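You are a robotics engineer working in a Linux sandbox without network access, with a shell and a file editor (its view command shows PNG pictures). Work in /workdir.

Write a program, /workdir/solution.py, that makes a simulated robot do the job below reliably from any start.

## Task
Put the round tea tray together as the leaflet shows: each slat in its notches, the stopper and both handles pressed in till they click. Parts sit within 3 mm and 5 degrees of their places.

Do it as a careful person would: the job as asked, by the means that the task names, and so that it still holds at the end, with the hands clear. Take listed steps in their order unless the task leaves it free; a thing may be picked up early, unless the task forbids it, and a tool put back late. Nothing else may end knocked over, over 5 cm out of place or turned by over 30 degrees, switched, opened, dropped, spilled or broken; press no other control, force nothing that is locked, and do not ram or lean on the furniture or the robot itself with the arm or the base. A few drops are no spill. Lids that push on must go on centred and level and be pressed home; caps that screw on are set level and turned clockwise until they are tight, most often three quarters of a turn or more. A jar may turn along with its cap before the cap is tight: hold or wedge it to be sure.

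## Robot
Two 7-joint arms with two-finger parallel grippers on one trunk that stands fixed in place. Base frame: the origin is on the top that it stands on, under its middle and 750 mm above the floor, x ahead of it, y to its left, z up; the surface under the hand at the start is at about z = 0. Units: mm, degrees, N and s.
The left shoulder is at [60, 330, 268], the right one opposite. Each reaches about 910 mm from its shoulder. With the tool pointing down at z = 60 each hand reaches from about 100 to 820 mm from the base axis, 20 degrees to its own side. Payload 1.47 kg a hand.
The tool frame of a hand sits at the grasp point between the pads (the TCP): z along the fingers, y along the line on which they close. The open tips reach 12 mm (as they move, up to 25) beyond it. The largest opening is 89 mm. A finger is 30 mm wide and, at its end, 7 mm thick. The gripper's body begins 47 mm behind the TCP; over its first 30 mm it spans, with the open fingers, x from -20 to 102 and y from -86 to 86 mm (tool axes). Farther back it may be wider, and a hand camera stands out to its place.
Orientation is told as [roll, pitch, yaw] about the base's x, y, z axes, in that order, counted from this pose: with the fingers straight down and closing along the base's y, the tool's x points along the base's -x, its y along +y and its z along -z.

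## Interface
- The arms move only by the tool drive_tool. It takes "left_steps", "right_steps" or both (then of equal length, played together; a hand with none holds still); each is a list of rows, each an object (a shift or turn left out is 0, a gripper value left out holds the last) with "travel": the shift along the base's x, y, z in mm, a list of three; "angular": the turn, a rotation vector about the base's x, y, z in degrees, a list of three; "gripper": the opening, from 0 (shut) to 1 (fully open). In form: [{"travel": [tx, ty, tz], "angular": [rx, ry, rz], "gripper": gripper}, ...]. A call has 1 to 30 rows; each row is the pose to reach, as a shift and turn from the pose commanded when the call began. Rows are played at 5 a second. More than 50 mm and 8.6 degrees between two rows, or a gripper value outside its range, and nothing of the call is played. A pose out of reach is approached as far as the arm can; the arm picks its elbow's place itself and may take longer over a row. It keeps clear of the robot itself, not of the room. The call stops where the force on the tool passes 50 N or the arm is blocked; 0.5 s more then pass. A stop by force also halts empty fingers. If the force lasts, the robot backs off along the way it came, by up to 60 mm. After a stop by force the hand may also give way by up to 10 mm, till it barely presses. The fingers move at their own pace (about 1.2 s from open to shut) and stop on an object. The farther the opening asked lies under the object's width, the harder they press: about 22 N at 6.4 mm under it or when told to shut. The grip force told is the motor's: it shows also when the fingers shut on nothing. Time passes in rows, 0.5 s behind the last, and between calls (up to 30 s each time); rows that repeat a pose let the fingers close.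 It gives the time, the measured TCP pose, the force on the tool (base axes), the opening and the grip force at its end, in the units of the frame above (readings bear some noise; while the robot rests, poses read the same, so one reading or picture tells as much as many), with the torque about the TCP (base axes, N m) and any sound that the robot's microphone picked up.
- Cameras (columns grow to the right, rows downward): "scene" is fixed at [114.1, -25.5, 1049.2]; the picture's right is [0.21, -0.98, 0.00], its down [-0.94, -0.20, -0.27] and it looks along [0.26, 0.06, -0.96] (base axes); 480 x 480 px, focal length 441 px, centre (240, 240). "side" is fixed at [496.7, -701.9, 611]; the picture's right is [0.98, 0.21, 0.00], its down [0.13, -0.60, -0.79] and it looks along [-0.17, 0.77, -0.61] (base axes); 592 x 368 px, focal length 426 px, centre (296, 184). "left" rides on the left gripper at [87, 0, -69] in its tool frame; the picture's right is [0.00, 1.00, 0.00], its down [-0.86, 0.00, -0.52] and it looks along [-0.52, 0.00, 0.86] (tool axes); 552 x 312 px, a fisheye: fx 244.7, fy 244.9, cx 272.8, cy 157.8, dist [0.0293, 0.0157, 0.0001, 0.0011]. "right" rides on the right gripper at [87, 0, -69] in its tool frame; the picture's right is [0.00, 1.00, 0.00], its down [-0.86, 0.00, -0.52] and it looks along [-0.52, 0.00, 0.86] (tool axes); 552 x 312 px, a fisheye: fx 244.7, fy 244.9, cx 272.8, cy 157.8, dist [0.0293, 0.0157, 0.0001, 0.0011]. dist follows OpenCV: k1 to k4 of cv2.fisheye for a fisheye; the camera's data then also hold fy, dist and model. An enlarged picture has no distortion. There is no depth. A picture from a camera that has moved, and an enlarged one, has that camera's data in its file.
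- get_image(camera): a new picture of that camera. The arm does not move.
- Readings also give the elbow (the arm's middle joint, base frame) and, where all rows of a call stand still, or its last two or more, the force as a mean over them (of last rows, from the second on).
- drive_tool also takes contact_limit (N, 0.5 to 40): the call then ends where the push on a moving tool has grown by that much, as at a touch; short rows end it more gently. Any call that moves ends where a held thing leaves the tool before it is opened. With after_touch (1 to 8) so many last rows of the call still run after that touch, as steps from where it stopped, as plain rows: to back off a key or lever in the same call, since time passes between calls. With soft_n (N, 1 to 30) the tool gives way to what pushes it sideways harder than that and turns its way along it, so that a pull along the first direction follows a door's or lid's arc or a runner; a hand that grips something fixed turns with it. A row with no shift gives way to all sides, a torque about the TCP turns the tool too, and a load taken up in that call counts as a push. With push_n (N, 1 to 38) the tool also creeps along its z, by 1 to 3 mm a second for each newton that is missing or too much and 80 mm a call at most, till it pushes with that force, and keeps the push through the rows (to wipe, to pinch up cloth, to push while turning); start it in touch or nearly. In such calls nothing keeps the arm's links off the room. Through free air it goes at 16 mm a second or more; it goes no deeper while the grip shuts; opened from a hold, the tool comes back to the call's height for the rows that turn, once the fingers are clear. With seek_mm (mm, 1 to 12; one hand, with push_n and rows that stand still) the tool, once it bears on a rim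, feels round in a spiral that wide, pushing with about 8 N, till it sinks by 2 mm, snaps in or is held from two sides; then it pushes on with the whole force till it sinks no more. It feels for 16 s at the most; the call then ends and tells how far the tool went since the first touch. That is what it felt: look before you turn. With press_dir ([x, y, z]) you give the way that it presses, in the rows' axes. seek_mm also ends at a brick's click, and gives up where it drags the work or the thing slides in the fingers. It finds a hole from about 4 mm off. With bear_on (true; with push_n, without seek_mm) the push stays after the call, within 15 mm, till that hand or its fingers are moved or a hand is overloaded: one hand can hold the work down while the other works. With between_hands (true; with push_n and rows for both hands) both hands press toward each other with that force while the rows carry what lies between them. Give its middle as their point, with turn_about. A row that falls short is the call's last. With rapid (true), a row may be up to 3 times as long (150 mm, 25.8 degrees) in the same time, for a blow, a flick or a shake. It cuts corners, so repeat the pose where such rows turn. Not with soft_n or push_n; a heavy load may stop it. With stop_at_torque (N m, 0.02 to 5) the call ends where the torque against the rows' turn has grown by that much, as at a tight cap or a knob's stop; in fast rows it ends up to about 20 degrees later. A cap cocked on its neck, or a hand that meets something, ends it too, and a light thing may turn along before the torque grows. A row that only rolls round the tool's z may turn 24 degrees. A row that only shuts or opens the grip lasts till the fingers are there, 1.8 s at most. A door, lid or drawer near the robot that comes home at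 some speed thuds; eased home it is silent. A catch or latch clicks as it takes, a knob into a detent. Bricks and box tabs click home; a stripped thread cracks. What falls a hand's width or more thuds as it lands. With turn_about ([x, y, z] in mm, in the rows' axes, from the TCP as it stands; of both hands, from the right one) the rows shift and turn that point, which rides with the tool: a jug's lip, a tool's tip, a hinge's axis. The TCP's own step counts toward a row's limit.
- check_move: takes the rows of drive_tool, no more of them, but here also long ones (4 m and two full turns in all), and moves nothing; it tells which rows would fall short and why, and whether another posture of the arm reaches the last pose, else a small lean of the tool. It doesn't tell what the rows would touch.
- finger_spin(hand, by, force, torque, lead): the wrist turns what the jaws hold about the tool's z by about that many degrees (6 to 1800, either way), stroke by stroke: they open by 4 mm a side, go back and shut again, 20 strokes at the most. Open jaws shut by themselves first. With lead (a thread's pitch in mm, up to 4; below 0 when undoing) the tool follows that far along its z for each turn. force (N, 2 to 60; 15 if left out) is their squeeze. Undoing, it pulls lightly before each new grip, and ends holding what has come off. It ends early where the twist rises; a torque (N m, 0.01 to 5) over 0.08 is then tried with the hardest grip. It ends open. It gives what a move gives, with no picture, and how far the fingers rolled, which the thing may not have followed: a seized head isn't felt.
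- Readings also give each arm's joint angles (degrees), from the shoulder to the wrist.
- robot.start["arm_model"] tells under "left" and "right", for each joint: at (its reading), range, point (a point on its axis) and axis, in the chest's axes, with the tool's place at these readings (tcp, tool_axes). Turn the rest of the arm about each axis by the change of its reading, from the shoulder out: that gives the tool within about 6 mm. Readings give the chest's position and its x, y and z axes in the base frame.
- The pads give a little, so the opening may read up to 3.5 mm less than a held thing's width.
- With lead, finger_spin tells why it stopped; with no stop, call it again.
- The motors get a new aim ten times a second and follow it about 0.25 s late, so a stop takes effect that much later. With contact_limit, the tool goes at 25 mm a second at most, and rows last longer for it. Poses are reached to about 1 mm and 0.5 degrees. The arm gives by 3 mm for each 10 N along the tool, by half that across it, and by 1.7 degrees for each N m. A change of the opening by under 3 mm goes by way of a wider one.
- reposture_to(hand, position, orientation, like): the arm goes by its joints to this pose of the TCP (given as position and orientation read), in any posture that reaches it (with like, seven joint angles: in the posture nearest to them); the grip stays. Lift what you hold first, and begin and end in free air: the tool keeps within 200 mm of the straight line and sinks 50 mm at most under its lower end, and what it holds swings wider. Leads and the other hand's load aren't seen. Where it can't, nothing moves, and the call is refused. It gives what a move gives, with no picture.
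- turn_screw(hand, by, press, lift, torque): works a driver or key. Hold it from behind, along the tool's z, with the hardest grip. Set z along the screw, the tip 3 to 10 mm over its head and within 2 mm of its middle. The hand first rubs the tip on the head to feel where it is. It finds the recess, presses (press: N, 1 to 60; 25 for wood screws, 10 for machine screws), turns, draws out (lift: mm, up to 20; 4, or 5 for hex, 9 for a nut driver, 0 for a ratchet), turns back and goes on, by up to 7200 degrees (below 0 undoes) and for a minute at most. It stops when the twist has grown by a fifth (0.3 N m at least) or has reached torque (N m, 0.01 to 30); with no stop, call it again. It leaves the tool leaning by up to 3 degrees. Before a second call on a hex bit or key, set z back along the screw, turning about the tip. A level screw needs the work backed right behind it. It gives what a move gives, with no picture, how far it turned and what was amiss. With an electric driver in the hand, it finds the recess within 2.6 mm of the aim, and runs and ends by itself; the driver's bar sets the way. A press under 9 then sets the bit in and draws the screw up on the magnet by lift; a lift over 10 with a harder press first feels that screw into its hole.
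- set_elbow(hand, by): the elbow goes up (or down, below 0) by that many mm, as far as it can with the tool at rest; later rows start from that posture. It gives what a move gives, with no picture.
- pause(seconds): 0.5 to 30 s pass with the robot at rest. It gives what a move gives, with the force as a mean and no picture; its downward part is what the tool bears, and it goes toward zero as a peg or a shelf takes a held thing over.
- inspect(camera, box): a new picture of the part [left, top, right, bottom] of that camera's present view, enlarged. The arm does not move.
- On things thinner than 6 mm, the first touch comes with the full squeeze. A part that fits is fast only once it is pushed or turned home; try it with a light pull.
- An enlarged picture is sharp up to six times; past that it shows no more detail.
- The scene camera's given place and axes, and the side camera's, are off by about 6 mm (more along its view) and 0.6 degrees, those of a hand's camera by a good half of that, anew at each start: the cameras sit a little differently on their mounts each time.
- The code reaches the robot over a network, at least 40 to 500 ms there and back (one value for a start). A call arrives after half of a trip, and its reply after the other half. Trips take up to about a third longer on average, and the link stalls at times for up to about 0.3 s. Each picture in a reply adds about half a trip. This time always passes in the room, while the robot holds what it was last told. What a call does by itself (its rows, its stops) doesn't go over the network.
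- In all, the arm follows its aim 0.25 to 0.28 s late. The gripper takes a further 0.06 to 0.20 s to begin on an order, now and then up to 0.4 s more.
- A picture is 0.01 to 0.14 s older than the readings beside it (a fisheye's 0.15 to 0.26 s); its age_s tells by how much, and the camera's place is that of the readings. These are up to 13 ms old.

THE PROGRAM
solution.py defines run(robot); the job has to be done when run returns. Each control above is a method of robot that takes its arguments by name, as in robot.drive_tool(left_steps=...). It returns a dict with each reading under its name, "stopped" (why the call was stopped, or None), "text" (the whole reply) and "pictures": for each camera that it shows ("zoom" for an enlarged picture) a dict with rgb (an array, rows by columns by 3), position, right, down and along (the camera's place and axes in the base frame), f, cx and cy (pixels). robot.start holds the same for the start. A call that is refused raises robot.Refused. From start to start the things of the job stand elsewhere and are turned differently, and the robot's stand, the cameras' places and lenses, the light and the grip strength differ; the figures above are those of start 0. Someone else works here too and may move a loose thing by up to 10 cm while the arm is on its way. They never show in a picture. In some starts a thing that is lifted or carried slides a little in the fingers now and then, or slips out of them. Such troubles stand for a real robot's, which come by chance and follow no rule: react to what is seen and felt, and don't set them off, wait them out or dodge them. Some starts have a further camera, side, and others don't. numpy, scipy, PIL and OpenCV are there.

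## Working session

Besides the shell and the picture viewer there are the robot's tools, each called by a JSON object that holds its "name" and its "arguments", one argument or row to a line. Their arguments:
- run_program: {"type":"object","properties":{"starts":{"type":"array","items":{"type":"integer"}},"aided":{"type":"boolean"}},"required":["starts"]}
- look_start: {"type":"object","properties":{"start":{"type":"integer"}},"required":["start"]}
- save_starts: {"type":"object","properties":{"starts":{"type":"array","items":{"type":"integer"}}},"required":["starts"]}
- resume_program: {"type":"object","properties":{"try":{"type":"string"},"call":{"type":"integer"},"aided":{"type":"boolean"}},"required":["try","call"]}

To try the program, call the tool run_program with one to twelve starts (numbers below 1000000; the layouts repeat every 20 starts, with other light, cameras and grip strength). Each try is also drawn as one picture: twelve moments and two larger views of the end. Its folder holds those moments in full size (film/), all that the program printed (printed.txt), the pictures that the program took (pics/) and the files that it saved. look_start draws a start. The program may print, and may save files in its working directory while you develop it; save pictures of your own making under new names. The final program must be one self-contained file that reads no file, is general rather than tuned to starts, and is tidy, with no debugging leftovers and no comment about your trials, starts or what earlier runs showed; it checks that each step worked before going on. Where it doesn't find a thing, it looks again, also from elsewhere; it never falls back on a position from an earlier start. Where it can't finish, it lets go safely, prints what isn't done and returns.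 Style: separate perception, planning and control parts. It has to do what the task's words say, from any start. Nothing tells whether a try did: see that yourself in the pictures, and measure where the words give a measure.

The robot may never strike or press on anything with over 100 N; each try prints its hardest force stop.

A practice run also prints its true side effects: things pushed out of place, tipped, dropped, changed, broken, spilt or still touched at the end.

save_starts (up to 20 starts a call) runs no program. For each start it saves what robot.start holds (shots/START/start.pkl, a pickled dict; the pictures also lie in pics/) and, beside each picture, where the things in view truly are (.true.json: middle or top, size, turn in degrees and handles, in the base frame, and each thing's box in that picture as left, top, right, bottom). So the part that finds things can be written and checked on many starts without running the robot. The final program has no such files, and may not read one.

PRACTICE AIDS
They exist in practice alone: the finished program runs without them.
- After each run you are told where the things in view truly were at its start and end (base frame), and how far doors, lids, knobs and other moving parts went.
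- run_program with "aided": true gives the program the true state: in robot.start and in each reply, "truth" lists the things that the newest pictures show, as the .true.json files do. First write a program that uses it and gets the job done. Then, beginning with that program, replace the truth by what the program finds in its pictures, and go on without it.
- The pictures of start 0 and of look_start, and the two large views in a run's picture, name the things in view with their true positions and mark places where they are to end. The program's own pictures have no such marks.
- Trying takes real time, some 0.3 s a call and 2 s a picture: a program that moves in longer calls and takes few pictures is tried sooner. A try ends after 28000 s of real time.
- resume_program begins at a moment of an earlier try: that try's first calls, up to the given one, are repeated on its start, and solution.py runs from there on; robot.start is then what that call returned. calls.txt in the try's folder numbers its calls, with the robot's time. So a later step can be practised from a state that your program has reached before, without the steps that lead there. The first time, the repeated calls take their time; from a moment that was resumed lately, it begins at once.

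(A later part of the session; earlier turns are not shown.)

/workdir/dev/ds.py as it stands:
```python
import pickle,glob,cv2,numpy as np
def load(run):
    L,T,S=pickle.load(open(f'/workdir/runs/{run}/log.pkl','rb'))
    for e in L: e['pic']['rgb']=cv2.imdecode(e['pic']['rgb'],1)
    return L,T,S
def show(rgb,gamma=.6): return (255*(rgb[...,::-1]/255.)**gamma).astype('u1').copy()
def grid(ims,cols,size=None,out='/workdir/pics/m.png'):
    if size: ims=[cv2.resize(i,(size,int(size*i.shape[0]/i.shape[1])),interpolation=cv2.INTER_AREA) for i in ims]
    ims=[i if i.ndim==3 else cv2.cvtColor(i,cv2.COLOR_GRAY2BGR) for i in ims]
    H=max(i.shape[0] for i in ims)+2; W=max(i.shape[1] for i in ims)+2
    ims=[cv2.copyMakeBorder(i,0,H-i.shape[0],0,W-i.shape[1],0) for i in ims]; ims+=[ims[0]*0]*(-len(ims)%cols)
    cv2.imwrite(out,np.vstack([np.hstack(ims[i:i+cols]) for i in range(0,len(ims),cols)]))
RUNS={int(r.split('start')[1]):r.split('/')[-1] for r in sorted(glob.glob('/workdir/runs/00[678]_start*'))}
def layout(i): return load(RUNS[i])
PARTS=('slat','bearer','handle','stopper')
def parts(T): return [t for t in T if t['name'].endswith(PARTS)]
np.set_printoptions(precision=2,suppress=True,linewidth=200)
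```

```bash
cd /workdir; cat src/10_geometry* src/40_planning*; cat dev/hooks.py dev/rv.py
```

```text
# ======================================================================
# Geometry: poses are 4 x 4 matrices, lengths mm, angles degrees
# ======================================================================

X, Y, Z = np.eye(3)
TOOL_DOWN = np.diag([-1.0, 1.0, -1.0])


def unit(v):
    v = np.asarray(v, float)
    return v / np.maximum(np.linalg.norm(v, axis=-1, keepdims=True), 1e-9)


def rot(vector):
    """Rotation matrix of a rotation vector in degrees."""
    return Rotation.from_rotvec(np.asarray(vector, float), degrees=True).as_matrix()


def rotvec(matrix):
    return Rotation.from_matrix(matrix).as_rotvec(degrees=True)


def pose(position=(0, 0, 0), rotation=None):
    T = np.eye(4)
    T[:3, 3] = position
    if rotation is not None:
        T[:3, :3] = rotation
    return T


def spin(vector):
    return pose(rotation=rot(vector))


def inv(T):
    return pose(-T[:3, :3].T @ T[:3, 3], T[:3, :3].T)


def apply(T, points):
    return np.asarray(points, float) @ T[:3, :3].T + T[:3, 3]


def shifted(T, shift):
    return pose(shift) @ T


def nudged(T, step):
    """T moved in its own frame by three shifts and a rotation vector."""
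    return T @ pose(step[:3], rot(step[3:]))


def swung(T, point, turn):
    """T turned about a point."""
    return pose(point) @ spin(turn) @ pose(-point) @ T


def blend(A, B, share):
    """The pose that share of the straight way from A to B."""
    turn = rotvec(B[:3, :3] @ A[:3, :3].T)
    return pose(A[:3, 3] + share * (B[:3, 3] - A[:3, 3]), rot(share * turn) @ A[:3, :3])


def gap(A, B):
    """Distance and angle between two poses."""
    return np.linalg.norm(A[:3, 3] - B[:3, 3]), np.linalg.norm(rotvec(A[:3, :3].T @ B[:3, :3]))


def angle_between(a, b):
    return np.degrees(np.arccos(np.clip(unit(a) @ unit(b), -1, 1)))


def heading(v):
    return np.degrees(np.arctan2(v[1], v[0]))


def roll_pitch_yaw(R):
    yaw = heading(R[:, 0])
    R = rot(-yaw * Z) @ R
    return [float(angle) for angle in (heading((R[1, 1], -R[1, 2])), heading((R[0, 0], -R[2, 0])), yaw)]


def frame_from(x=None, y=None, z=None):
    """Rotation with two given axes; z, or else x, is kept exactly."""
    if z is not None:
        z = unit(z)
        y = unit(np.cross(z, x if x is not None else np.cross(y, z)))
        return np.column_stack([np.cross(y, z), y, z])
    x = unit(x)
    z = unit(np.cross(x, y))
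    return np.column_stack([x, np.cross(z, x), z])


def tool_rotation(yaw, pitch=0.0):
    """Fingers down, turned by yaw; a positive pitch points the hand camera more steeply down."""
    return rot(yaw * Z) @ rot(pitch * Y) @ TOOL_DOWN


def ring(radius, z, count, centre=(0, 0)):
    t = np.linspace(0, 2 * np.pi, count, endpoint=False)
    return np.column_stack([centre[0] + radius * np.cos(t), centre[1] + radius * np.sin(t), np.full(count, float(z))])


class Boxes:
    """Boxes along the axes of one frame, each given as (x0, x1, y0, y1, z0, z1)."""

    def __init__(self, limits, T=None):
        self.limits = np.asarray(limits, float).reshape(-1, 3, 2)
        self.low, self.high = self.limits.min(2), self.limits.max(2)
        self.T = np.eye(4) if T is None else T

    def at(self, T):
        return Boxes(self.limits, T)

    def distance(self, points):
        """Signed distance of each point from the nearest box."""
        p = apply(inv(self.T), points)[:, None]
        out = np.maximum(self.low - p, p - self.high)
        return (np.linalg.norm(np.maximum(out, 0), axis=2) + np.minimum(out.max(2), 0)).min(1)

    def hides(self, points, eye, margin=0.0):
        """Which points a box covers as seen from eye."""
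        back = inv(self.T)
        origin = apply(back, eye)
        ray = (apply(back, points) - origin)[:, None] + 1e-9
        a, b = (self.low - margin - origin) / ray, (self.high + margin - origin) / ray
        enter, leave = np.minimum(a, b).max(2), np.maximum(a, b).min(2)
        return ((enter < leave) & (enter < 1) & (enter > 0)).any(1)

    def corners(self):
        pick = np.array(list(itertools.product((0, 1), repeat=3)), bool)
        return apply(self.T, np.where(pick[None], self.high[:, None], self.low[:, None]))

    def surface(self, step):
        """Points on the boxes' faces."""
        clouds = []
        for low, high in zip(self.low, self.high):
            lines = [np.linspace(a, b, int(np.ceil((b - a) / step)) + 1) for a, b in zip(low, high)]
            p = np.stack(np.meshgrid(*lines, indexing="ij"), -1).reshape(-1, 3)
            clouds.append(p[((p == low) | (p == high)).any(1)])
        return apply(self.T, np.vstack(clouds))
# ======================================================================
# Planning: kinematics, clearance, routes and the choice of grips
# ======================================================================

class Setback(Exception):
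    """A step did not work out; the job looks again and tries anew."""
    weight = 1


class Lost(Setback):
    """A part was not found, though the table was surveyed from all sides."""
    weight = 5


class Blocked(Setback):
    """The arm did not get to a posture."""


class Misheld(Setback):
    """A part cannot be used as it sits in the fingers."""


class Dropped(Setback):
    """A part of some shape has left the fingers."""

    def __init__(self, shape):
        super().__init__("it slipped out of the fingers")
        self.shape = shape


class Terrain:
    """Height map of what the arms keep off, within a fence on either side."""

    CORNER = np.array([-250, -800])

    def __init__(self, fence, heights=None):
        self.fence = fence
        self.heights = np.zeros((1150, 1600), np.float32) if heights is None else heights

    def _cells(self, points):
        cells = np.rint(points[..., :2] - self.CORNER).astype(int)
        return np.clip(cells, 0, np.array(self.heights.shape) - 1)

    def plus(self, clouds, margin):
        """This terrain with point clouds added, each grown sideways by margin."""
        heights = self.heights.copy()
        disc = cv2.getStructuringElement(cv2.MORPH_ELLIPSE, (2 * margin + 1,) * 2)
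        for points in filter(len, clouds):
            cells = self._cells(points)
            low, high = np.maximum(cells.min(0) - margin, 0), cells.max(0) + margin + 1
            window = heights[low[0]:high[0], low[1]:high[1]]
            patch = np.zeros_like(window)
            np.maximum.at(patch, tuple((cells - low).T), points[:, 2])
            np.maximum(window, cv2.dilate(patch, disc), out=window)
        return Terrain(self.fence, heights)

    def at_least(self, height, beyond=-250):
        """This terrain, raised to a height everywhere or from some x on."""
        heights = self.heights.copy()
        rows = heights[int(beyond - self.CORNER[0]):]
        np.maximum(rows, height, out=rows)
        return Terrain(self.fence, heights)

    def filled(self, width):
        """This terrain without its hollows that are narrower than width."""
        return Terrain(self.fence, cv2.morphologyEx(self.heights, cv2.MORPH_CLOSE, np.ones((width, width), np.uint8)))

    def clearance(self, points):
        cells = self._cells(points)
        above = points[..., 2] - self.heights[cells[..., 0], cells[..., 1]]
        return np.minimum(above, np.minimum(points[..., 1] - self.fence[0], self.fence[1] - points[..., 1]))


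def column(centre, radius, height):
    """Points over the top of an upright cylinder."""
    return np.vstack([ring(r, height, int(3 * r) + 1, centre) for r in np.arange(radius, 0, -2.0)])


class Arm:
    """Kinematics and outer form of one arm; q holds any number of postures."""

    LIMITS = np.array([(-158, 158), (-105, 105), (-158, 158), (15, 177), (-158, 158), (18, 160), (-156, 156)])
    HAND_BALLS = ((0, 0, -210, 45), (0, 0, -150, 55), (0, 0, -90, 58), (88, 0, -82, 28), (0, 0, -20, 35))

    def __init__(self, side, start):
        model = start["arm_model"][side]
        chest = pose(start["chest position"], np.array(start["chest axes"]).T)
        self.at = np.array(model["at"])
        self.points = apply(chest, model["point"])
        self.axes = unit(np.array(model["axis"]) @ chest[:3, :3].T)
        x, _, z = model["tool_axes"]
        self.tool_at = chest @ pose(model["tcp"], frame_from(x=x, z=z))
        self.shoulder = self.points[0]
        self.barred = np.empty((0, 7))      # postures that the arm did not get to
        self.twists = np.zeros((7, 4, 4))
        for twist, axis, point in zip(self.twists, self.axes, self.points):
            twist[:3, :3] = np.cross(np.eye(3), axis)
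            twist[:3, 3] = -np.cross(axis, point)
        self._shape_links()

    def _shape_links(self):
        """Fills the links with balls. The upper arm bulges inward, and the forearm and the wrist outward."""
        shoulder, _, upper, elbow, wrist, _, flange = self.points
        _, lift, _, bend, along, nod, roll = self.axes * self.axes[0, 2]
        knee, back = wrist - 255 * along, unit(flange - self.tool_at[:3, 3])
        tubes = ((1, shoulder, upper, 56), (1, shoulder + 70 * lift, (shoulder + upper) / 2 + 30 * lift, 52),
                 (2, elbow + 15 * bend, elbow - 68 * bend, 52), (3, elbow - 68 * bend, knee - 72 * bend, 52),
                 (3, knee - 72 * bend, knee, 52), (4, knee, wrist, 50),
                 (4, wrist - 90 * along - 45 * nod, wrist - 68 * nod, 42), (5, wrist, flange, 48),
                 (5, flange + 45 * back, flange + 110 * back, 45))
        balls = [(0, *(shoulder - z * Z), 66) for z in range(0, 260, 50)]
        for link, a, b, radius in tubes:
            balls += [(link, *p, radius) for p in np.linspace(a, b, int(np.linalg.norm(b - a) / 48) + 2)]
        balls += [(6, *apply(self.tool_at, ball[:3]), ball[3]) for ball in self.HAND_BALLS]
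        balls = np.array(balls)
        self.ball_links, self.ball_centres, self.radii = balls[:, 0].astype(int), balls[:, 1:4], balls[:, 4]
        self.link_balls = (self.ball_links < 6) & (np.linalg.norm(self.ball_centres - shoulder, axis=1) > 100) \
            & (self.ball_links > 0)
        self.berths = self.radii + 32 * (self.ball_links == 0) + 12 * (self.ball_links == 1)
        base = self.ball_links == 0
        self.opposite = self.ball_centres[base] * (1, -1, 1), self.berths[base], np.zeros(base.sum(), bool)

    def _motions(self, q):
        turn = np.radians(np.atleast_2d(q) - self.at)[..., None, None]
        motions = np.eye(4) + np.sin(turn) * self.twists + (1 - np.cos(turn)) * (self.twists @ self.twists)
        for joint in range(1, 7):
            motions[:, joint] = motions[:, joint - 1] @ motions[:, joint]
        return motions

    def tool(self, q):
        return self._motions(q)[:, 6] @ self.tool_at

    def balls(self, q):
        motions = self._motions(q)[:, self.ball_links]
        return np.einsum("nbij,bj->nbi", motions[..., :3, :3], self.ball_centres) + motions[..., :3, 3]

    def obstacle(self, q, load=None):
        """The arm in posture q as balls: their centres, their radii and which are on the hand or its load."""
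        carried = np.empty((0, 3)) if load is None else apply(self.tool(q)[0], load[::len(load) // 12 + 1])
        return (np.vstack([self.balls(q)[0], carried]), np.r_[self.berths, np.full(len(carried), 20)],
                np.r_[self.ball_links == 6, np.ones(len(carried), bool)])

    def room(self, q, obstacle):
        """The least distance of the links that move from another arm."""
        moving = self.link_balls | (self.ball_links == 6)
        centres, radii, _ = obstacle
        return (np.linalg.norm(self.balls(q)[0, moving, None] - centres, axis=2) - self.radii[moving, None] - radii).min()

    def solve(self, T, q, rounds, hold_elbow=False):
        """Postures that reach T by the least joint motion from q, and which of them are usable."""
        q = np.array(q, float, ndmin=2)
        for _ in range(rounds):
            motions = self._motions(q)
            tool = motions[:, 6] @ self.tool_at
            turn = Rotation.from_matrix(T[:3, :3] @ tool[:, :3, :3].transpose(0, 2, 1)).as_rotvec()
            miss = np.hstack([(T[:3, 3] - tool[:, :3, 3]) / 200, turn])
            if np.abs(miss).max() < 5e-4:
                break
            axes = np.einsum("njab,jb->nja", motions[..., :3, :3], self.axes)
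            points = np.einsum("njab,jb->nja", motions[..., :3, :3], self.points) + motions[..., :3, 3]
            J = np.concatenate([np.cross(axes, tool[:, None, :3, 3] - points) / 200, axes], axis=2)
            J[:, 2] *= not hold_elbow
            step = (J @ np.linalg.solve(J.transpose(0, 2, 1) @ J + 1e-3 * np.eye(6), miss[..., None]))[..., 0]
            q += np.degrees(step / np.maximum(np.abs(step).max(1, keepdims=True) / 0.5, 1))
        q = (q + 180) % 360 - 180
        return q, (np.abs(miss).max(1) < 3e-3) & ((q > self.LIMITS[:, 0]) & (q < self.LIMITS[:, 1])).all(1)

    def follow(self, q, T):
        """The postures on the straight way from q to T, or None."""
        start, path = self.tool(q)[0], [q]
        distance, angle = gap(start, T)
        count = int(max(distance / 12, angle / 5)) + 1
        for share in np.arange(1, count + 1) / count:
            reached, usable = self.solve(blend(start, T, share), path[-1], 8)
            if not usable[0] or np.abs(reached[0] - path[-1]).max() > 20:
                return None
            path.append(reached[0])

    def raised(self, q, height):
        """Posture q with the tool lifted straight to that height, or None if it is there already."""
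        T = self.tool(q)[0]
        goal = shifted(T, (height - T[2, 3]) * Z)
        q = self.solve(goal, q, 15)[0][0]
        return q if T[2, 3] < height - 10 and gap(self.tool(q)[0], goal)[0] < 3 else None

    def postures(self, T):
        """Usable postures for a tool pose, the easiest first."""
        facing = heading(apply(T, (0, 0, -280)) - self.shoulder) * np.sign(self.axes[0, 2])
        seeds = np.array([(facing - 0.6 * swing, -10, swing, 115, twist, 75, 0)
                          for swing in (0, 25, -25, 50, -50) for twist in (0, 75, -75)])
        tools = self.tool(seeds)
        roll = np.degrees(np.arctan2(tools[:, :3, 1] @ T[:3, 0], tools[:, :3, 0] @ T[:3, 0]))
        seeds[:, 6] = roll * np.sign(self.axes[6] @ self.tool_at[:3, 2])
        q, usable = self.solve(T, seeds, 20, hold_elbow=True)
        q = q[usable & (np.abs(q[:, None] - self.barred).max(2) > 6).all(1)]
        q = q[np.unique(np.rint(q / 10), axis=0, return_index=True)[1]]
        return q[np.argsort(self.strain(q))]

    def strain(self, q):
        middle, span = self.LIMITS.mean(1), np.ptp(self.LIMITS, axis=1) / 2
        return (q[..., 2] / 50) ** 2 + (q[..., 4] / 120) ** 2 + 2 * (((q - middle) / span) ** 8).sum(-1)


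class Space:
    """Where one arm may go: over the terrain, clear of itself and of the other arm, with what it holds."""

    AROUND = np.vstack([ring(1, 0, 10), ring(0.7, -0.7, 6), -Z])

    def __init__(self, arm, terrain, opening, load=None, other=None, hands_meet=False):
        self.arm, self.terrain, self.other, self.hands_meet = arm, terrain, other, hands_meet
        self.skin = gripper_skin(round(opening))
        if load is not None:
            self.skin = np.vstack([self.skin, load])

    def clearances(self, q):
        """For each posture, the room left at each of many places on the arm."""
        arm = self.arm
        tools, balls = arm.tool(q), arm.balls(q)
        links = balls[:, arm.link_balls, None] + arm.radii[arm.link_balls, None, None] * self.AROUND
        hand = self.skin @ tools[:, :3, :3].transpose(0, 2, 1) + tools[:, None, :3, 3]
        rooms = [self.terrain.clearance(hand), self.terrain.clearance(links.reshape(len(tools), -1, 3)) - 3]
        outer, inner = arm.ball_links >= 5, arm.ball_links <= 1
        rooms.append(self._between(balls[:, outer], arm.radii[outer], balls[:, inner], arm.radii[inner]).min(2))
        centres, radii, on_hand = self.other or arm.opposite
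        room = self._between(balls, arm.radii, centres[None], radii) - 10
        if self.hands_meet:
            room[:, np.outer(arm.ball_links == 6, on_hand)] = np.inf
        else:
            rooms.append(self._between(hand[:, ::-1][:, :200:4], np.zeros(50), centres[None], radii).min(2))
        return np.hstack(rooms + [room.min(2)])

    @staticmethod
    def _between(a, a_radii, b, b_radii):
        return np.linalg.norm(a[:, :, None] - b[:, None], axis=3) - a_radii[:, None] - b_radii

    def hand_room(self, T):
        return self.terrain.clearance(apply(T, self.skin)).min()

    def posture(self, T, margin, near=None, then=()):
        """A clear posture at T from which the tool can go straight on through further poses, or None."""
        if self.hand_room(T) < margin:
            return None
        options = self.arm.postures(T)
        if near is not None and len(options):
            options = options[np.argsort(self.arm.strain(options) + np.abs(options - near).max(1) / 100)]
        for q in options:
            if self.clearances(q).min() >= margin and self.runs(q, then):
                return q
        return None

    def runs(self, q, poses):
        """Whether the arm's links stay clear while the tool goes straight through the poses."""
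        for T in poses:
            path = self.arm.follow(q, T)
            if path is None or self.clearances(path)[:, len(self.skin):].min() < 0:
                return False
            q = path[-1]
        return True

    def route(self, start, goal, margin=20.0):
        """Postures that lead from start to goal by straight joint moves, or None."""
        needed = np.minimum(self.clearances(np.array([start, goal])).min(0) - 3, margin)

        def clear(a, b):
            steps = np.linspace(a, b, int(np.abs(b - a).max() / 2.5) + 2)
            return all((self.clearances(steps[k::4]) >= needed).all() for k in range(min(4, len(steps))))

        for vias in self._detours(start, goal):
            stops = [start, *vias, goal]
            if all(clear(a, b) for a, b in zip(stops, stops[1:])):
                return [q for a, b in zip(stops, stops[1:]) for q in self._hops(a, b)]
        return None

    def _detours(self, start, goal):
        yield []
        for height in (110, 170, 240, 320):
            over = [self.arm.raised(q, height) for q in (start, (start + goal) / 2, goal)]
            for vias in ([over[1]], [over[0]], [over[2]], [over[0], over[2]]):
                if all(q is not None for q in vias):
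                    yield vias
        chance = np.random.default_rng(0)
        for spread in np.linspace(10, 50, 80):
            via = np.clip((start + goal) / 2 + spread * chance.normal(size=7), *self.arm.LIMITS.T)
            yield [via]
            yield [q for q in (self.arm.raised(start, 200), via, self.arm.raised(goal, 200)) if q is not None]

    def _hops(self, a, b):
        """A joint move, halved until the tool keeps near the straight line."""
        places = self.arm.tool(np.linspace(a, b, 9))[:, :3, 3]
        stray = np.linalg.norm(places - np.linspace(places[0], places[-1], 9), axis=1).max()
        if stray < 140 and places[:, 2].min() > places[[0, -1], 2].min() - 30:
            return [b]
        return self._hops(a, (a + b) / 2) + self._hops((a + b) / 2, b)
import time, pickle, traceback, os
_T0=time.time(); _LOG=open('log.txt','w'); _N=[0]; _VIEWS=[]; _CALLS=[0]
np.set_printoptions(precision=2,suppress=True,linewidth=200)
def log(*a): print(*a,file=_LOG,flush=True)
def _pose(T): return f"{T[:3,3].round(1)} yaw {heading(T[:,0]):.1f} pitch {np.degrees(np.arcsin(T[2,0])):.1f} roll {np.degrees(np.arctan2(T[2,1],T[2,2])):.1f}"
_call=Link.call
def _logged(self,name,**k):
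    try: r=_call(self,name,**k)
    except Setback as e: log('   REFUSED',name,e,k.get('hand'),np.round(k.get('position',0)),np.round(k.get('like',0)),self.readings['left_joint angles'],self.readings['right_joint angles']); raise
    _CALLS[0]+=1
    s=k.get('hand') or k.get('camera') or ('left' if 'left_steps' in k else 'right'); R=self.readings
    opts={a:b for a,b in k.items() if a not in('left_steps','right_steps','hand','position','orientation','like','camera','press_dir')}
    rows=k.get(s+'_steps'); extra={a:b for a,b in r.items() if not a.startswith(('left','right','chest','stopped in')) and 'times; it' not in a and a not in('pictures','text','truth','clock','stopped')}
    log(f"  #{_CALLS[0]} t={R['clock']:.0f} {name[:5]} {s[0]}",(len(rows),np.round(rows[-1].get('travel',()),1),rows[0].get('gripper','')) if rows else '',opts or '',*(('->',R[s+'_position'],'F',R[s+'_wrist_force'],*(('T',R[s+'_wrist_torque']) if rows and len(rows) in(8,9) and not opts else ()),'o',R[s+'_opening'],'g',R[s+'_gripper_force']) if name!='inspect' else ()),(r.get('stopped') or '').replace('the force on the tool changed by as much as was asked','TOUCH').split('; the commanded')[0].replace('stopped in ','').replace(f'({s} hand)',''),extra or '')
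    if r.get('stopped') and 'as much as was asked' not in r['stopped']: log('      TEXT',' | '.join(l for l in r['text'].split('\n') if not l.startswith(('left_','right_','chest','clock')))[:500])
    return r
Link.call=_logged
_vinit=View.__init__
def _vi(self,picture,T,hand,shields):
    _vinit(self,picture,T,hand,shields); self.rgb=picture['rgb']; self.n=_CALLS[0]
    self.raw=dict(f=picture['f'],cx=picture['cx'],cy=picture['cy'],rgb=cv2.imencode('.png',picture['rgb'])[1])
    os.makedirs('v',exist_ok=True)
    pickle.dump((self.raw,T,hand.side,hand.camera_error,[(s.limits,s.T) for s in shields],hand.T,hand.held and (hand.held.shape.name,hand.held.T,hand.held.width)),open(f'v/{self.n}.pkl','wb'))
View.__init__=_vi
def _fitlog(name):
    f=globals()[name]
    def g(*a,**k):
        t=time.process_time(); r=f(*a,**k)
        views=[v for x in list(a)+list(k.values()) if isinstance(x,list) for v in x if isinstance(v,View)]
        for x in (r if isinstance(r,list) else [r]):
            log(f' {name}',[v.n for v in views],*((x.shape.name if x.shape else '',_pose(x.T),'s %.2f l %.0f'%(x.support,x.length)) if isinstance(x,Fit) else (x if x is None else _pose(x),)),'%.1fs'%(time.process_time()-t))
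            if isinstance(x,Fit) and name!='spot_parts': pickle.dump((name,[v.n for v in views],x.shape and x.shape.name,x.T),_FITS); _FITS.flush()
        return r
    globals()[name]=g
_FITS=open('fits.pkl','wb')
for _n in('measure_tub','measure_part','measure_held','check_held','measure_fitted','spot_parts','spot_tub'): _fitlog(_n)
_fit_part=fit_part
def fit_part(*a,**k):
    r=_fit_part(*a,**k)
    caller=traceback.extract_stack(limit=2)[0].name
    if caller not in('<genexpr>','best_fit','check_held','<listcomp>'):
        log(' fit in',caller,[v.n for v in a[2]],r.shape.name,_pose(r.T),'s %.2f l %.0f'%(r.support,r.length),'from',_pose(a[1])); pickle.dump((caller,[v.n for v in a[2]],r.shape.name,r.T),_FITS); _FITS.flush()
    return r
def _wrap(cls,name):
    f=getattr(cls,name)
    def g(self,*a,**k):
        d=[x.side if isinstance(x,Hand) else x.shape.name+str(x.T[:3,3].round(1)) if isinstance(x,(Place,Fit)) else f'T {_pose(x.T)} grip {x.grip and (x.grip.width,x.grip.cost,x.grip.T[:3,3].round(1))}' if isinstance(x,Reach) else _pose(x) if isinstance(x,np.ndarray) and x.shape==(4,4) else '' for x in a]
        log(f'== {name}',*d,f'[real {time.time()-_T0:.0f} cpu {time.process_time():.0f}]')
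        if name=='fill': pickle.dump(dict(bench={a:b for a,b in vars(self.bench).items() if a in('tall','margin','tub','side')},loose=[(x.shape.name,x.T,x.support) for x in self.bench.loose],fitted=[T for T in self.bench.fitted.values()],cam=[h.camera_error for h in self.hands]),open(f'state_{_CALLS[0]}.pkl','wb'))
        try: r=f(self,*a,**k)
        except Setback as e: log('   SETBACK',name,type(e).__name__,e); raise
        if name=='examine': log('   held',_pose(a[0].held.T),a[0].held.width)
        return r
    setattr(cls,name,g)
for _n in('prepare','calibrate','find_tub','find_part','pick','grasp','examine','pass_over','line_up','insert','confirm','recover','fill','press_home','drag','work_free','put_down','review','true_up','slide','survey','finish'):
    if hasattr(Fitter,_n): _wrap(Fitter,_n)
_run=run
def run(robot):
    try: _run(robot)
    except Exception: log(traceback.format_exc()); print(traceback.format_exc()[-600:])
    print('calls',_CALLS[0],'real %.0f cpu %.0f'%(time.time()-_T0,time.process_time()))
from env import *
def runview(run,n):
    raw,T,side,err,shields,tool,held=pickle.load(open(f'/workdir/runs/{run}/v/{n}.pkl','rb'))
    h=FakeHand(side); h.camera_error=err
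    p=dict(raw); p['rgb']=cv2.imdecode(raw['rgb'],1)
    v=View(p,T,h,[Boxes(l,t) for l,t in shields]); v.rgb=p['rgb']; v.tool=tool; v.held=held; v.n=n; return v
def fits(run):
    out=[]; f=open(f'/workdir/runs/{run}/fits.pkl','rb')
    try:
        while True: out.append(pickle.load(f))
    except EOFError: return out
def dots(v,px,size=500,cols=None):
    im=np.ascontiguousarray(np.clip(255*(v.rgb[...,::-1]/np.percentile(v.rgb,99.5))**0.7,0,255).astype(np.uint8))
    for k,P in enumerate(px):
        for u in P: cv2.circle(im,tuple(int(round(x*8)) for x in u),9,[(0,0,255),(255,0,0),(0,255,0)][k],-1,cv2.LINE_AA,3)
    s=size/max(im.shape[:2]); im=cv2.resize(im,None,fx=s,fy=s,interpolation=cv2.INTER_AREA); t=np.zeros((size,size,3),np.uint8); t[:im.shape[0],:im.shape[1]]=im[:size,:size]
    cv2.putText(t,str(v.n),(4,16),0,.5,(0,255,255),1); return t
def mont(ims,n=3,fn='/tmp/a.png'):
    ims=list(ims); ims+=[np.zeros_like(ims[0])]*(-len(ims)%n); cv2.imwrite(fn,np.vstack([np.hstack(ims[k:k+n]) for k in range(0,len(ims),n)]))
def state(run,n):
    d=pickle.load(open(f'/workdir/runs/{run}/state_{n}.pkl','rb')); i=int(run.split('start')[1])%20
    S=layout(i)[2]; arms=[Arm(s,S) for s in('right','left')]; b=Bench(arms,[np.array(S[s+'_joint angles']) for s in('right','left')])
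    for k,v in d['bench'].items(): setattr(b,k,v)
    by={p.shape.name:p.shape for p in leaflet()}
    b.loose=[Fit(T,by[n],s) for n,T,s in d['loose']]; b.places=leaflet(); b.fitted=dict(zip(b.places,d['fitted'])); b.bound(); return b,arms
def full_state(run,n):
    b,arms=state(run,n); log=open(f'/workdir/runs/{run}/log.txt').read()
    ov=[runview(run,int(k)) for k in re.search(r'spot_parts \[([\d, ]+)\]',log).group(1).split(',')]
    b.clutter,b.greys=clutter_map(ov),grey_things(ov); return b,arms
def lastfit(run,name,view):
    return [f for f in fits(run) if f[0]==name and view in f[1]][0]
def why(b,arms,f,place,rolls=(0,),limit=40,widths=None,only=(0,1)):
    P=Planner(b,f)
    for arm in [arms[k] for k in only]:
        ground=P.ground.plus([column(f.T[:2,3],60,max(f.cloud[:,2].min()-1.5,0))],2); k=0
        for T,grip,o in P._holds(arm,f):
            if o<grip.width+8.9 or (widths and grip.width not in widths) or round(gap(T,f.T@grip.T)[1]) not in rolls: continue
            k+=1
            if k>limit: break
            sp,cl=Space(arm,P.air,o),Space(arm,ground,o)
            hover=backed(T,max((64-apply(T,sp.skin)[:,2].min())/-T[2,2],45)); Q=arm.postures(hover)
            ok=sp.posture(hover,4,then=[T,*P.lifting(T,f)]) is not None
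            print(round(arm.shoulder[1]),grip.width,round(grip.cost,1),grip.T[:3,3].round(),'z',T[:3,2].round(2),'x',T[:3,0].round(1),'room %.1f'%cl.hand_room(T),'hover %.0f'%sp.hand_room(hover),len(Q),len(Q) and sp.clearances(Q).min(1).max().round(),ok,
                  ok and ('fits' if grip.fits and P.fits_in(arm,place,grip) else 'pass' if any(P.passings(arm,arms[arm is arms[0]],place,inv(grip.T),grip.width)) else '-'))
```

```bash
cd /workdir; cat lg.sh f.sh; cat dev/ed.py dev/t_plan.py dev/env.py; grep -n "== grasp\|SETBACK grasp\|== drag\|== put_down" runs/026_start512/log.txt | tail -22 | cut -c1-260
```

```text
#!/bin/bash
# usage: lg.sh run from-line to-line
sed -n "${2:-1},${3:-\$}p" /workdir/runs/$1/log.txt | grep -v "repos.*g [0-9.]* *$\|inspe" | sed -E 's/array\(\[\], dtype=float64\), //; s/array//g; s/\{.contact_limit.: ([0-9]+)\}/lim\1/; s/ +/ /g; s/(0\.[0-9]{2})[0-9]+/\1/; s/, \x27\x27\)/)/; s/ drive / /; s/ t=[0-9]+//; s/\[ /[/g; s/ \]/]/g; s/ ,/,/g; s/ \[real.*//; s/ g [0-9.]+//; s/measure_/m_/; s/ [0-9.]+s$//; s/\(\[/[/; s/\]\)\)/])/' | cut -c1-190
#!/bin/bash
# usage: f.sh run pattern nth count  : condensed log from the nth match of pattern
n=$(grep -n "$2" /workdir/runs/$1/log.txt | sed -n "${3:-1}p" | cut -d: -f1)
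/workdir/lg.sh $1 $n 99999 | grep -v "^== \(find\|recov\|exam\|pick\|confirm\|line_up\)\|SETBACK \(pick\|line_up\)\|fit in grasp \[[0-9]*\]" | sed -E 's/ from \[.*//' | head -${4:-40}
def sub(fn,a,b,n=1):
    s=open(fn).read(); assert s.count(a)>=1,(fn,a); assert n==0 or s.count(a)==n,(fn,a,s.count(a)); open(fn,'w').write(s.replace(a,b))
def between(fn,a,b,new):
    s=open(fn).read(); assert s.count(a)==1,(fn,a,s.count(a)); i=s.index(a); j=s.index(b,i+1) if b else len(s); open(fn,'w').write(s[:i]+new+s[j:])
H,G,S,P,L,B,C,J=['/workdir/src/'+x+'.py' for x in('00_head','10_geometry','20_shapes','30_perception','40_planning','45_bench','50_control','60_job')]
from env import *
WANT=[p.shape for p in leaflet()]
def scene(i):
    fn=f'/workdir/dev/scene_{i}.pkl'
    L,T,S,H,tub=calibrated(i)
    arms=[Arm(s,S) for s in('right','left')]; b=Bench(arms,[np.array(S[s+'_joint angles']) for s in('right','left')]); b.tub=tub
    if not os.path.exists(f'/tmp/tallc_{i}.pkl'):
        V=[mkview(e,H) for e in L if e['tag']=='survey']; pickle.dump([tall_points(V[k:k+3]) for k in range(0,len(V),3)],open(f'/tmp/tallc_{i}.pkl','wb'))
    b.take_in(np.vstack(pickle.load(open(f'/tmp/tallc_{i}.pkl','rb'))),4)
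    if os.path.exists(fn): F=[Fit(t,shape_of(n),1) for n,t in pickle.load(open(fn,'rb'))]
    else:
        V=[mkview(e,H) for e in L if e['tag']=='survey' and e['k']==0]
        b.loose=R=spot_parts(V,WANT,b.may_hold_parts); F=[]; print('found',len(R))
        for r in R:
            t=min(parts(T),key=lambda t:np.linalg.norm(r.T[:3,3]-t['centre']))
            V=[mkview(e,H) for e in L if e['tag']=='part' and e['truth']['centre']==t['centre']][:2]
            f=measure_part(r,V,b.covers(r),[r.shape]+WANT)
            tilt=f and angle_between(f.T[:3,2],Z); tt=t['tilt']
            if f and f.shape.kind=='slat': tilt=min(tilt,180-tilt); tt=min(tt,180-tt)
            if f is None or f.shape is not shape_of(t['name']) or np.abs(f.T[:3,3]-t['centre']).max()>2 or abs(tilt-tt)>8: print('   ODD',t['name'],t['centre'],t['tilt'],len(V),f and (f.shape.name,describe(f)))
            F.append((t['name'],(f or r).T))
        pickle.dump(F,open(fn,'wb')); F=[Fit(t,shape_of(n),1) for n,t in F]
    b.greys=grey_things([mkview(e,H) for e in L if e['tag']=='survey' and e['k']==0])
    b.loose=F; b.bound(); return b,arms
if __name__=='__main__':
  for i in map(int,sys.argv[1:]):
    b,arms=scene(i); out=[]; T0=time.time()
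    for place in leaflet():
        f=next((f for f in b.loose if f.shape is place.shape),None)
        if f is None: out.append('MISSING'); continue
        t0=time.time(); P=Planner(b,f)
        order=sorted(arms,key=lambda a:np.linalg.norm(a.shoulder-f.T[:3,3])); r=None
        a,r=P.picking(order,f,place); o=order[a is order[0]]
        if r is None: out.append(f'NONE({f.shape.name} {f.T[:3,3].round()} drags {[(w[:2].round().tolist(),[any(P.pressings(x,f,w)) for x in order]) for w in P.drags(f)[:2]]})')
        else:
            s=('' if a is order[0] else 'far')+'%.1f'%r.grip.cost+('r' if gap(r.T,f.T@r.grip.T)[1]>3 else '')+('n' if r.opening<r.grip.width+8.9 else '')
            if not P.fitting(a,place,inv(r.grip.T),r.grip.width):
                g,t=next(P.passings(a,o,place,inv(r.grip.T),r.grip.width),(0,0)); s+=f'>{t.grip.cost:.1f}@{g.T[2,3]:.0f}' if g else 'MOVE'
            out.append(s+(f'[{time.time()-t0:.0f}s]' if time.time()-t0>4 else ''))
        b.loose.remove(f); b.fitted[place]=place.T
    print(i,'fence',round(b.fixed.fence[1]),*out,'%.0fs'%(time.time()-T0),flush=True)
import sys,time; sys.path.insert(0,'/workdir/dev')
from ds import *
for f in ['00_head','10_geometry','20_shapes','30_perception','40_planning','45_bench']: exec(compile(open(f'/workdir/src/{f}.py').read(),f,'exec'))
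cv2.setNumThreads(1)
class FakeHand:
    def __init__(s,side): s.side=side; s.camera_error=np.zeros(6)
def toolT(r,s): return pose(r[s+'_position'],Rotation.from_euler('xyz',r[s+'_orientation'],degrees=True).as_matrix()@TOOL_DOWN)
def mkview(e,H,mode='mix',S=None):
    p=e['pic']; s=e['side']; C=pose(p['position'],frame_from(x=p['right'],z=p['along'])); Tt=toolT(e['read'],s)
    if mode=='tcp': C=Tt@CAMERA_MOUNT
    if mode=='mix': C=blend(C,Tt@CAMERA_MOUNT,.5)
    if mode=='fk': C=Arm(s,S).tool(np.array(e['read'][s+'_joint angles']))[0]@CAMERA_MOUNT
    v=View(p,C,H[s],[gripper_boxes(e['read'][s+'_opening']).at(Tt)]); v.rgb=p['rgb']; v.e=e; return v
def shift_of(T):
    return np.array([t for t in T if t['name']=='electric kettle'][0]['centre'][:2])-(511,-140)
def hands(): return {s:FakeHand(s) for s in('left','right')}
import os
def calibrated(i,cache=True):
    L,T,S=layout(i); H=hands(); fn=f'/workdir/dev/cal_{i}.pkl'
    if cache and os.path.exists(fn): e,tub=pickle.load(open(fn,'rb'))
    else:
        T0=spot_tub([mkview(e,H) for e in L if e['tag']=='survey' and e['k']==0]); e={}
        for s in H:
            f=measure_tub(T0,[mkview(e,H) for e in L if e['tag']=='tub' and e['side']==s],rough=True,calibrate=True); e[s]=f.mount; tub=f.T
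            print(i,s,round(f.support,2),f.T[:2,3]-shift_of(T)-(302,0),end=' ')
        print(); pickle.dump((e,tub),open(fn,'wb'))
    for s in H: H[s].camera_error=e[s]
    return L,T,S,H,tub
def shape_of(name):
    return {'red drain stopper':STOPPER,'notched bearer':BEARER,'brass handle':HANDLE}.get(name) or [s for s in SLATS if s.name==name][0]
def overlay(v,fits,size=None,crop=True):
    im=show(v.rgb); U=[]
    for f,c in zip(fits,[(0,0,255),(255,255,0),(0,255,0)]*9):
        px=silhouette(f.T,v,v.T,f.shape)[1]; U.append(px)
        for u in px: cv2.circle(im,tuple(int(round(x*8)) for x in u),5,c,-1,cv2.LINE_AA,3)
    return im
def describe(f):
    T=f.T; return f"{T[:3,3].round(1)} yaw {heading(T[:,0]):.1f} tilt {angle_between(T[:3,2],Z):.1f} s {f.support:.2f} l {f.length:.0f}"
415:== grasp left T [282.4 309.4  44.4] yaw -0.0 pitch -0.3 roll 179.7 grip (13, 0.5625, array([15. ,  0. , 24.7])) short dark slat[267.3 309.3  19.7]   [real 840 cpu 24]
458:== grasp left T [321.6 397.1  41.4] yaw 32.2 pitch -0.5 roll -175.1 grip (13, 0.0, array([ 0. ,  0. , 24.7])) short dark slat[320.3 398.8  16.8]   [real 911 cpu 25]
511:== grasp left T [511.6 236.4  33.6] yaw 163.6 pitch 0.1 roll -167.3 grip (13, 0.0, array([ 0. ,  0. , 24.7])) short pale slat[510.2 231.6   9.4]   [real 1005 cpu 27]
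564:== grasp left T [443.8 372.   32.9] yaw -2.3 pitch 1.0 roll 179.6 grip (13, 0.0, array([ 0. ,  0. , 24.7])) short pale slat[444.3 371.8   8.2]   [real 1116 cpu 29]
648:== grasp right T [ 359.8 -205.4   31.9] yaw -77.2 pitch -8.7 roll 166.2 grip (50, 1.25, array([ 0. , 21.8,  8.8])) handle[ 352.6 -198.6   10.6]   [real 1271 cpu 33]
658:   SETBACK grasp Dropped it slipped out of the fingers
690:== grasp right T [ 356.9 -206.8   33.3] yaw 105.7 pitch 18.8 roll -165.1 grip (50, 1.0, array([ 0. , 23.4,  4.9])) handle[ 349.9 -204.5   10.6]   [real 1351 cpu 36]
760:== drag handle[ 153.9 -308.7   21.8]  [real 1525 cpu 40]
779:== grasp right T [ 176.4 -320.7   48.5] yaw -43.6 pitch -15.6 roll 160.8 grip (8, 4.5625, array([-24.4,   0. ,  27.7])) handle[ 154.1 -308.7   21.9]   [real 1548 cpu 43]
790:   SETBACK grasp Setback it is caught on something
850:== grasp right T [ 176.9 -292.6   31.1] yaw -48.3 pitch -22.2 roll 170.5 grip (8, 4.21, array([-0.8, 25.6, 17.5])) handle[ 160.6 -306.     5.7]   [real 1699 cpu 50]
860:   SETBACK grasp Dropped it slipped out of the fingers
889:== grasp right T [ 184.4 -338.    30.5] yaw -95.3 pitch 39.6 roll 161.5 grip (8, 7.0, array([ 6.3, 25.8, 17.5])) handle[ 159.7 -341.1    5.6]   [real 1780 cpu 53]
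899:   SETBACK grasp Dropped it slipped out of the fingers
928:== drag handle[ 152.2 -312.8    5.6]  [real 1849 cpu 56]
946:== drag handle[ 152.4 -312.9    5.6]  [real 1860 cpu 57]
964:== drag handle[ 152.4 -312.8    5.6]  [real 1872 cpu 58]
982:== drag handle[ 152.5 -312.9    5.6]  [real 1884 cpu 59]
1000:== drag handle[ 152.4 -312.9    5.6]  [real 1895 cpu 61]
1018:== drag handle[ 152.3 -312.9    5.6]  [real 1907 cpu 62]
1036:== drag handle[ 152.2 -312.9    5.6]  [real 1918 cpu 63]
1054:== drag handle[ 152.4 -312.9    5.6]  [real 1931 cpu 65]
```

```bash
cd /workdir; grep -n "== grasp\|== put_down\|measure_part\|== fill" runs/026_start501/log.txt | head -12 | cut -c1-260; ls runs/026_start501/state*; for r in 508 502 503; do echo $r; grep -n "== true_up\|== slide\|== review\|SETBACK" runs/026_start$r/log.txt | cut -c1-200 | head -20; done
```

```text
83:== fill stopper[ 0.  0. 15.] [real 205 cpu 11]
90: measure_part [66, 68] stopper [ 166.4 -209.7    9.1] yaw -169.8 pitch 81.7 roll 174.0 s 0.83 l 71 0.3s
95:== grasp right T [ 167.6 -210.    33.1] yaw 4.6 pitch -16.8 roll -179.1 grip (19, 2.5625, array([23.5,  0. , -4.6])) stopper[ 166.4 -209.7    9.1]   [real 234 cpu 14]
108:== put_down right [real 250 cpu 14]
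122: measure_part [86, 88] stopper [ 475.3 -299.6    9.1] yaw -177.9 pitch 81.5 roll 178.8 s 0.90 l 72 0.2s
129:== grasp right T [ 476.3 -299.7   33. ] yaw 0.9 pitch -16.5 roll -179.8 grip (19, 2.5625, array([23.5,  0. , -4.6])) stopper[ 475.3 -299.6    9.1]   [real 301 cpu 17]
142:== put_down right [real 317 cpu 18]
154: measure_part [106, 108] stopper [ 475.7 -300.1    9.1] yaw -179.8 pitch 81.3 roll 179.9 s 0.90 l 71 0.2s
159:== grasp right T [ 476.7 -300.1   33. ] yaw 0.1 pitch -16.3 roll -180.0 grip (19, 2.5625, array([23.5,  0. , -4.6])) stopper[ 475.7 -300.1    9.1]   [real 356 cpu 20]
172:== put_down right [real 373 cpu 21]
184: measure_part [124, 126] stopper [ 474.9 -299.     9.1] yaw 179.5 pitch 81.4 roll -179.7 s 0.91 l 71 0.3s
192:== grasp right T [ 475.9 -298.9   33. ] yaw -0.2 pitch -16.4 roll 180.0 grip (19, 2.5625, array([23.5,  0. , -4.6])) stopper[ 474.9 -299.     9.1]   [real 414 cpu 24]
runs/026_start501/state_63.pkl
508
554:== review [real 1046 cpu 27]
573:== true_up  [real 1068 cpu 27]
574:== slide short dark slat[345.5  -0.9  37.6]   [real 1068 cpu 27]
581:== review [real 1096 cpu 27]
599:== true_up  [real 1112 cpu 28]
600:== slide long pale slat[322.7   1.5  37.8]   [real 1112 cpu 28]
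609:== review [real 1142 cpu 28]
628:== true_up  [real 1162 cpu 29]
666:   SETBACK insert Setback it met something above its place
722:   SETBACK pass_over Misheld it cannot be fitted from this grip
723:   SETBACK line_up Misheld it cannot be fitted from this grip
799:== review [real 1514 cpu 42]
818:== true_up  [real 1536 cpu 43]
502
467:   SETBACK grasp Setback it has moved
468:   SETBACK pick Setback it has moved
605:== review [real 1034 cpu 33]
623:== true_up  [real 1049 cpu 34]
644:   SETBACK grasp Setback the fingers met something on the way down
645:   SETBACK pick Setback the fingers met something on the way down
737:   SETBACK pass_over Misheld it cannot be fitted from this grip
738:   SETBACK line_up Misheld it cannot be fitted from this grip
812:== review [real 1416 cpu 49]
831:== true_up  [real 1436 cpu 50]
503
596:   SETBACK line_up Dropped it slipped out of the fingers
652:   SETBACK grasp Setback it has moved
653:   SETBACK pick Setback it has moved
672:   SETBACK grasp Setback it has moved
673:   SETBACK pick Setback it has moved
683:== slide short pale slat[274.3 -26.8  37.7]   [real 1370 cpu 42]
690:   SETBACK pick Setback it lay too close to something to be gripped
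700:== slide short pale slat[277.6 -36.1  38.2]   [real 1414 cpu 43]
707:   SETBACK pick Setback it lay too close to something to be gripped
717:== slide short pale slat[277.9 -35.8  38.7]   [real 1457 cpu 45]
724:   SETBACK pick Setback it lay too close to something to be gripped
734:== slide short pale slat[279.3 -36.1  37.5]   [real 1497 cpu 47]
741:   SETBACK pick Setback it lay too close to something to be gripped
751:== slide short pale slat[278.3 -36.5  37.3]   [real 1538 cpu 48]
758:   SETBACK pick Setback it lay too close to something to be gripped
768:== slide short pale slat[278.6 -36.2  38.1]   [real 1584 cpu 50]
775:   SETBACK pick Setback it lay too close to something to be gripped
785:== slide short pale slat[278.8 -36.3  38.1]   [real 1627 cpu 52]
792:   SETBACK pick Setback it lay too close to something to be gripped
802:== slide short pale slat[278.8 -36.2  38.2]   [real 1671 cpu 53]
```

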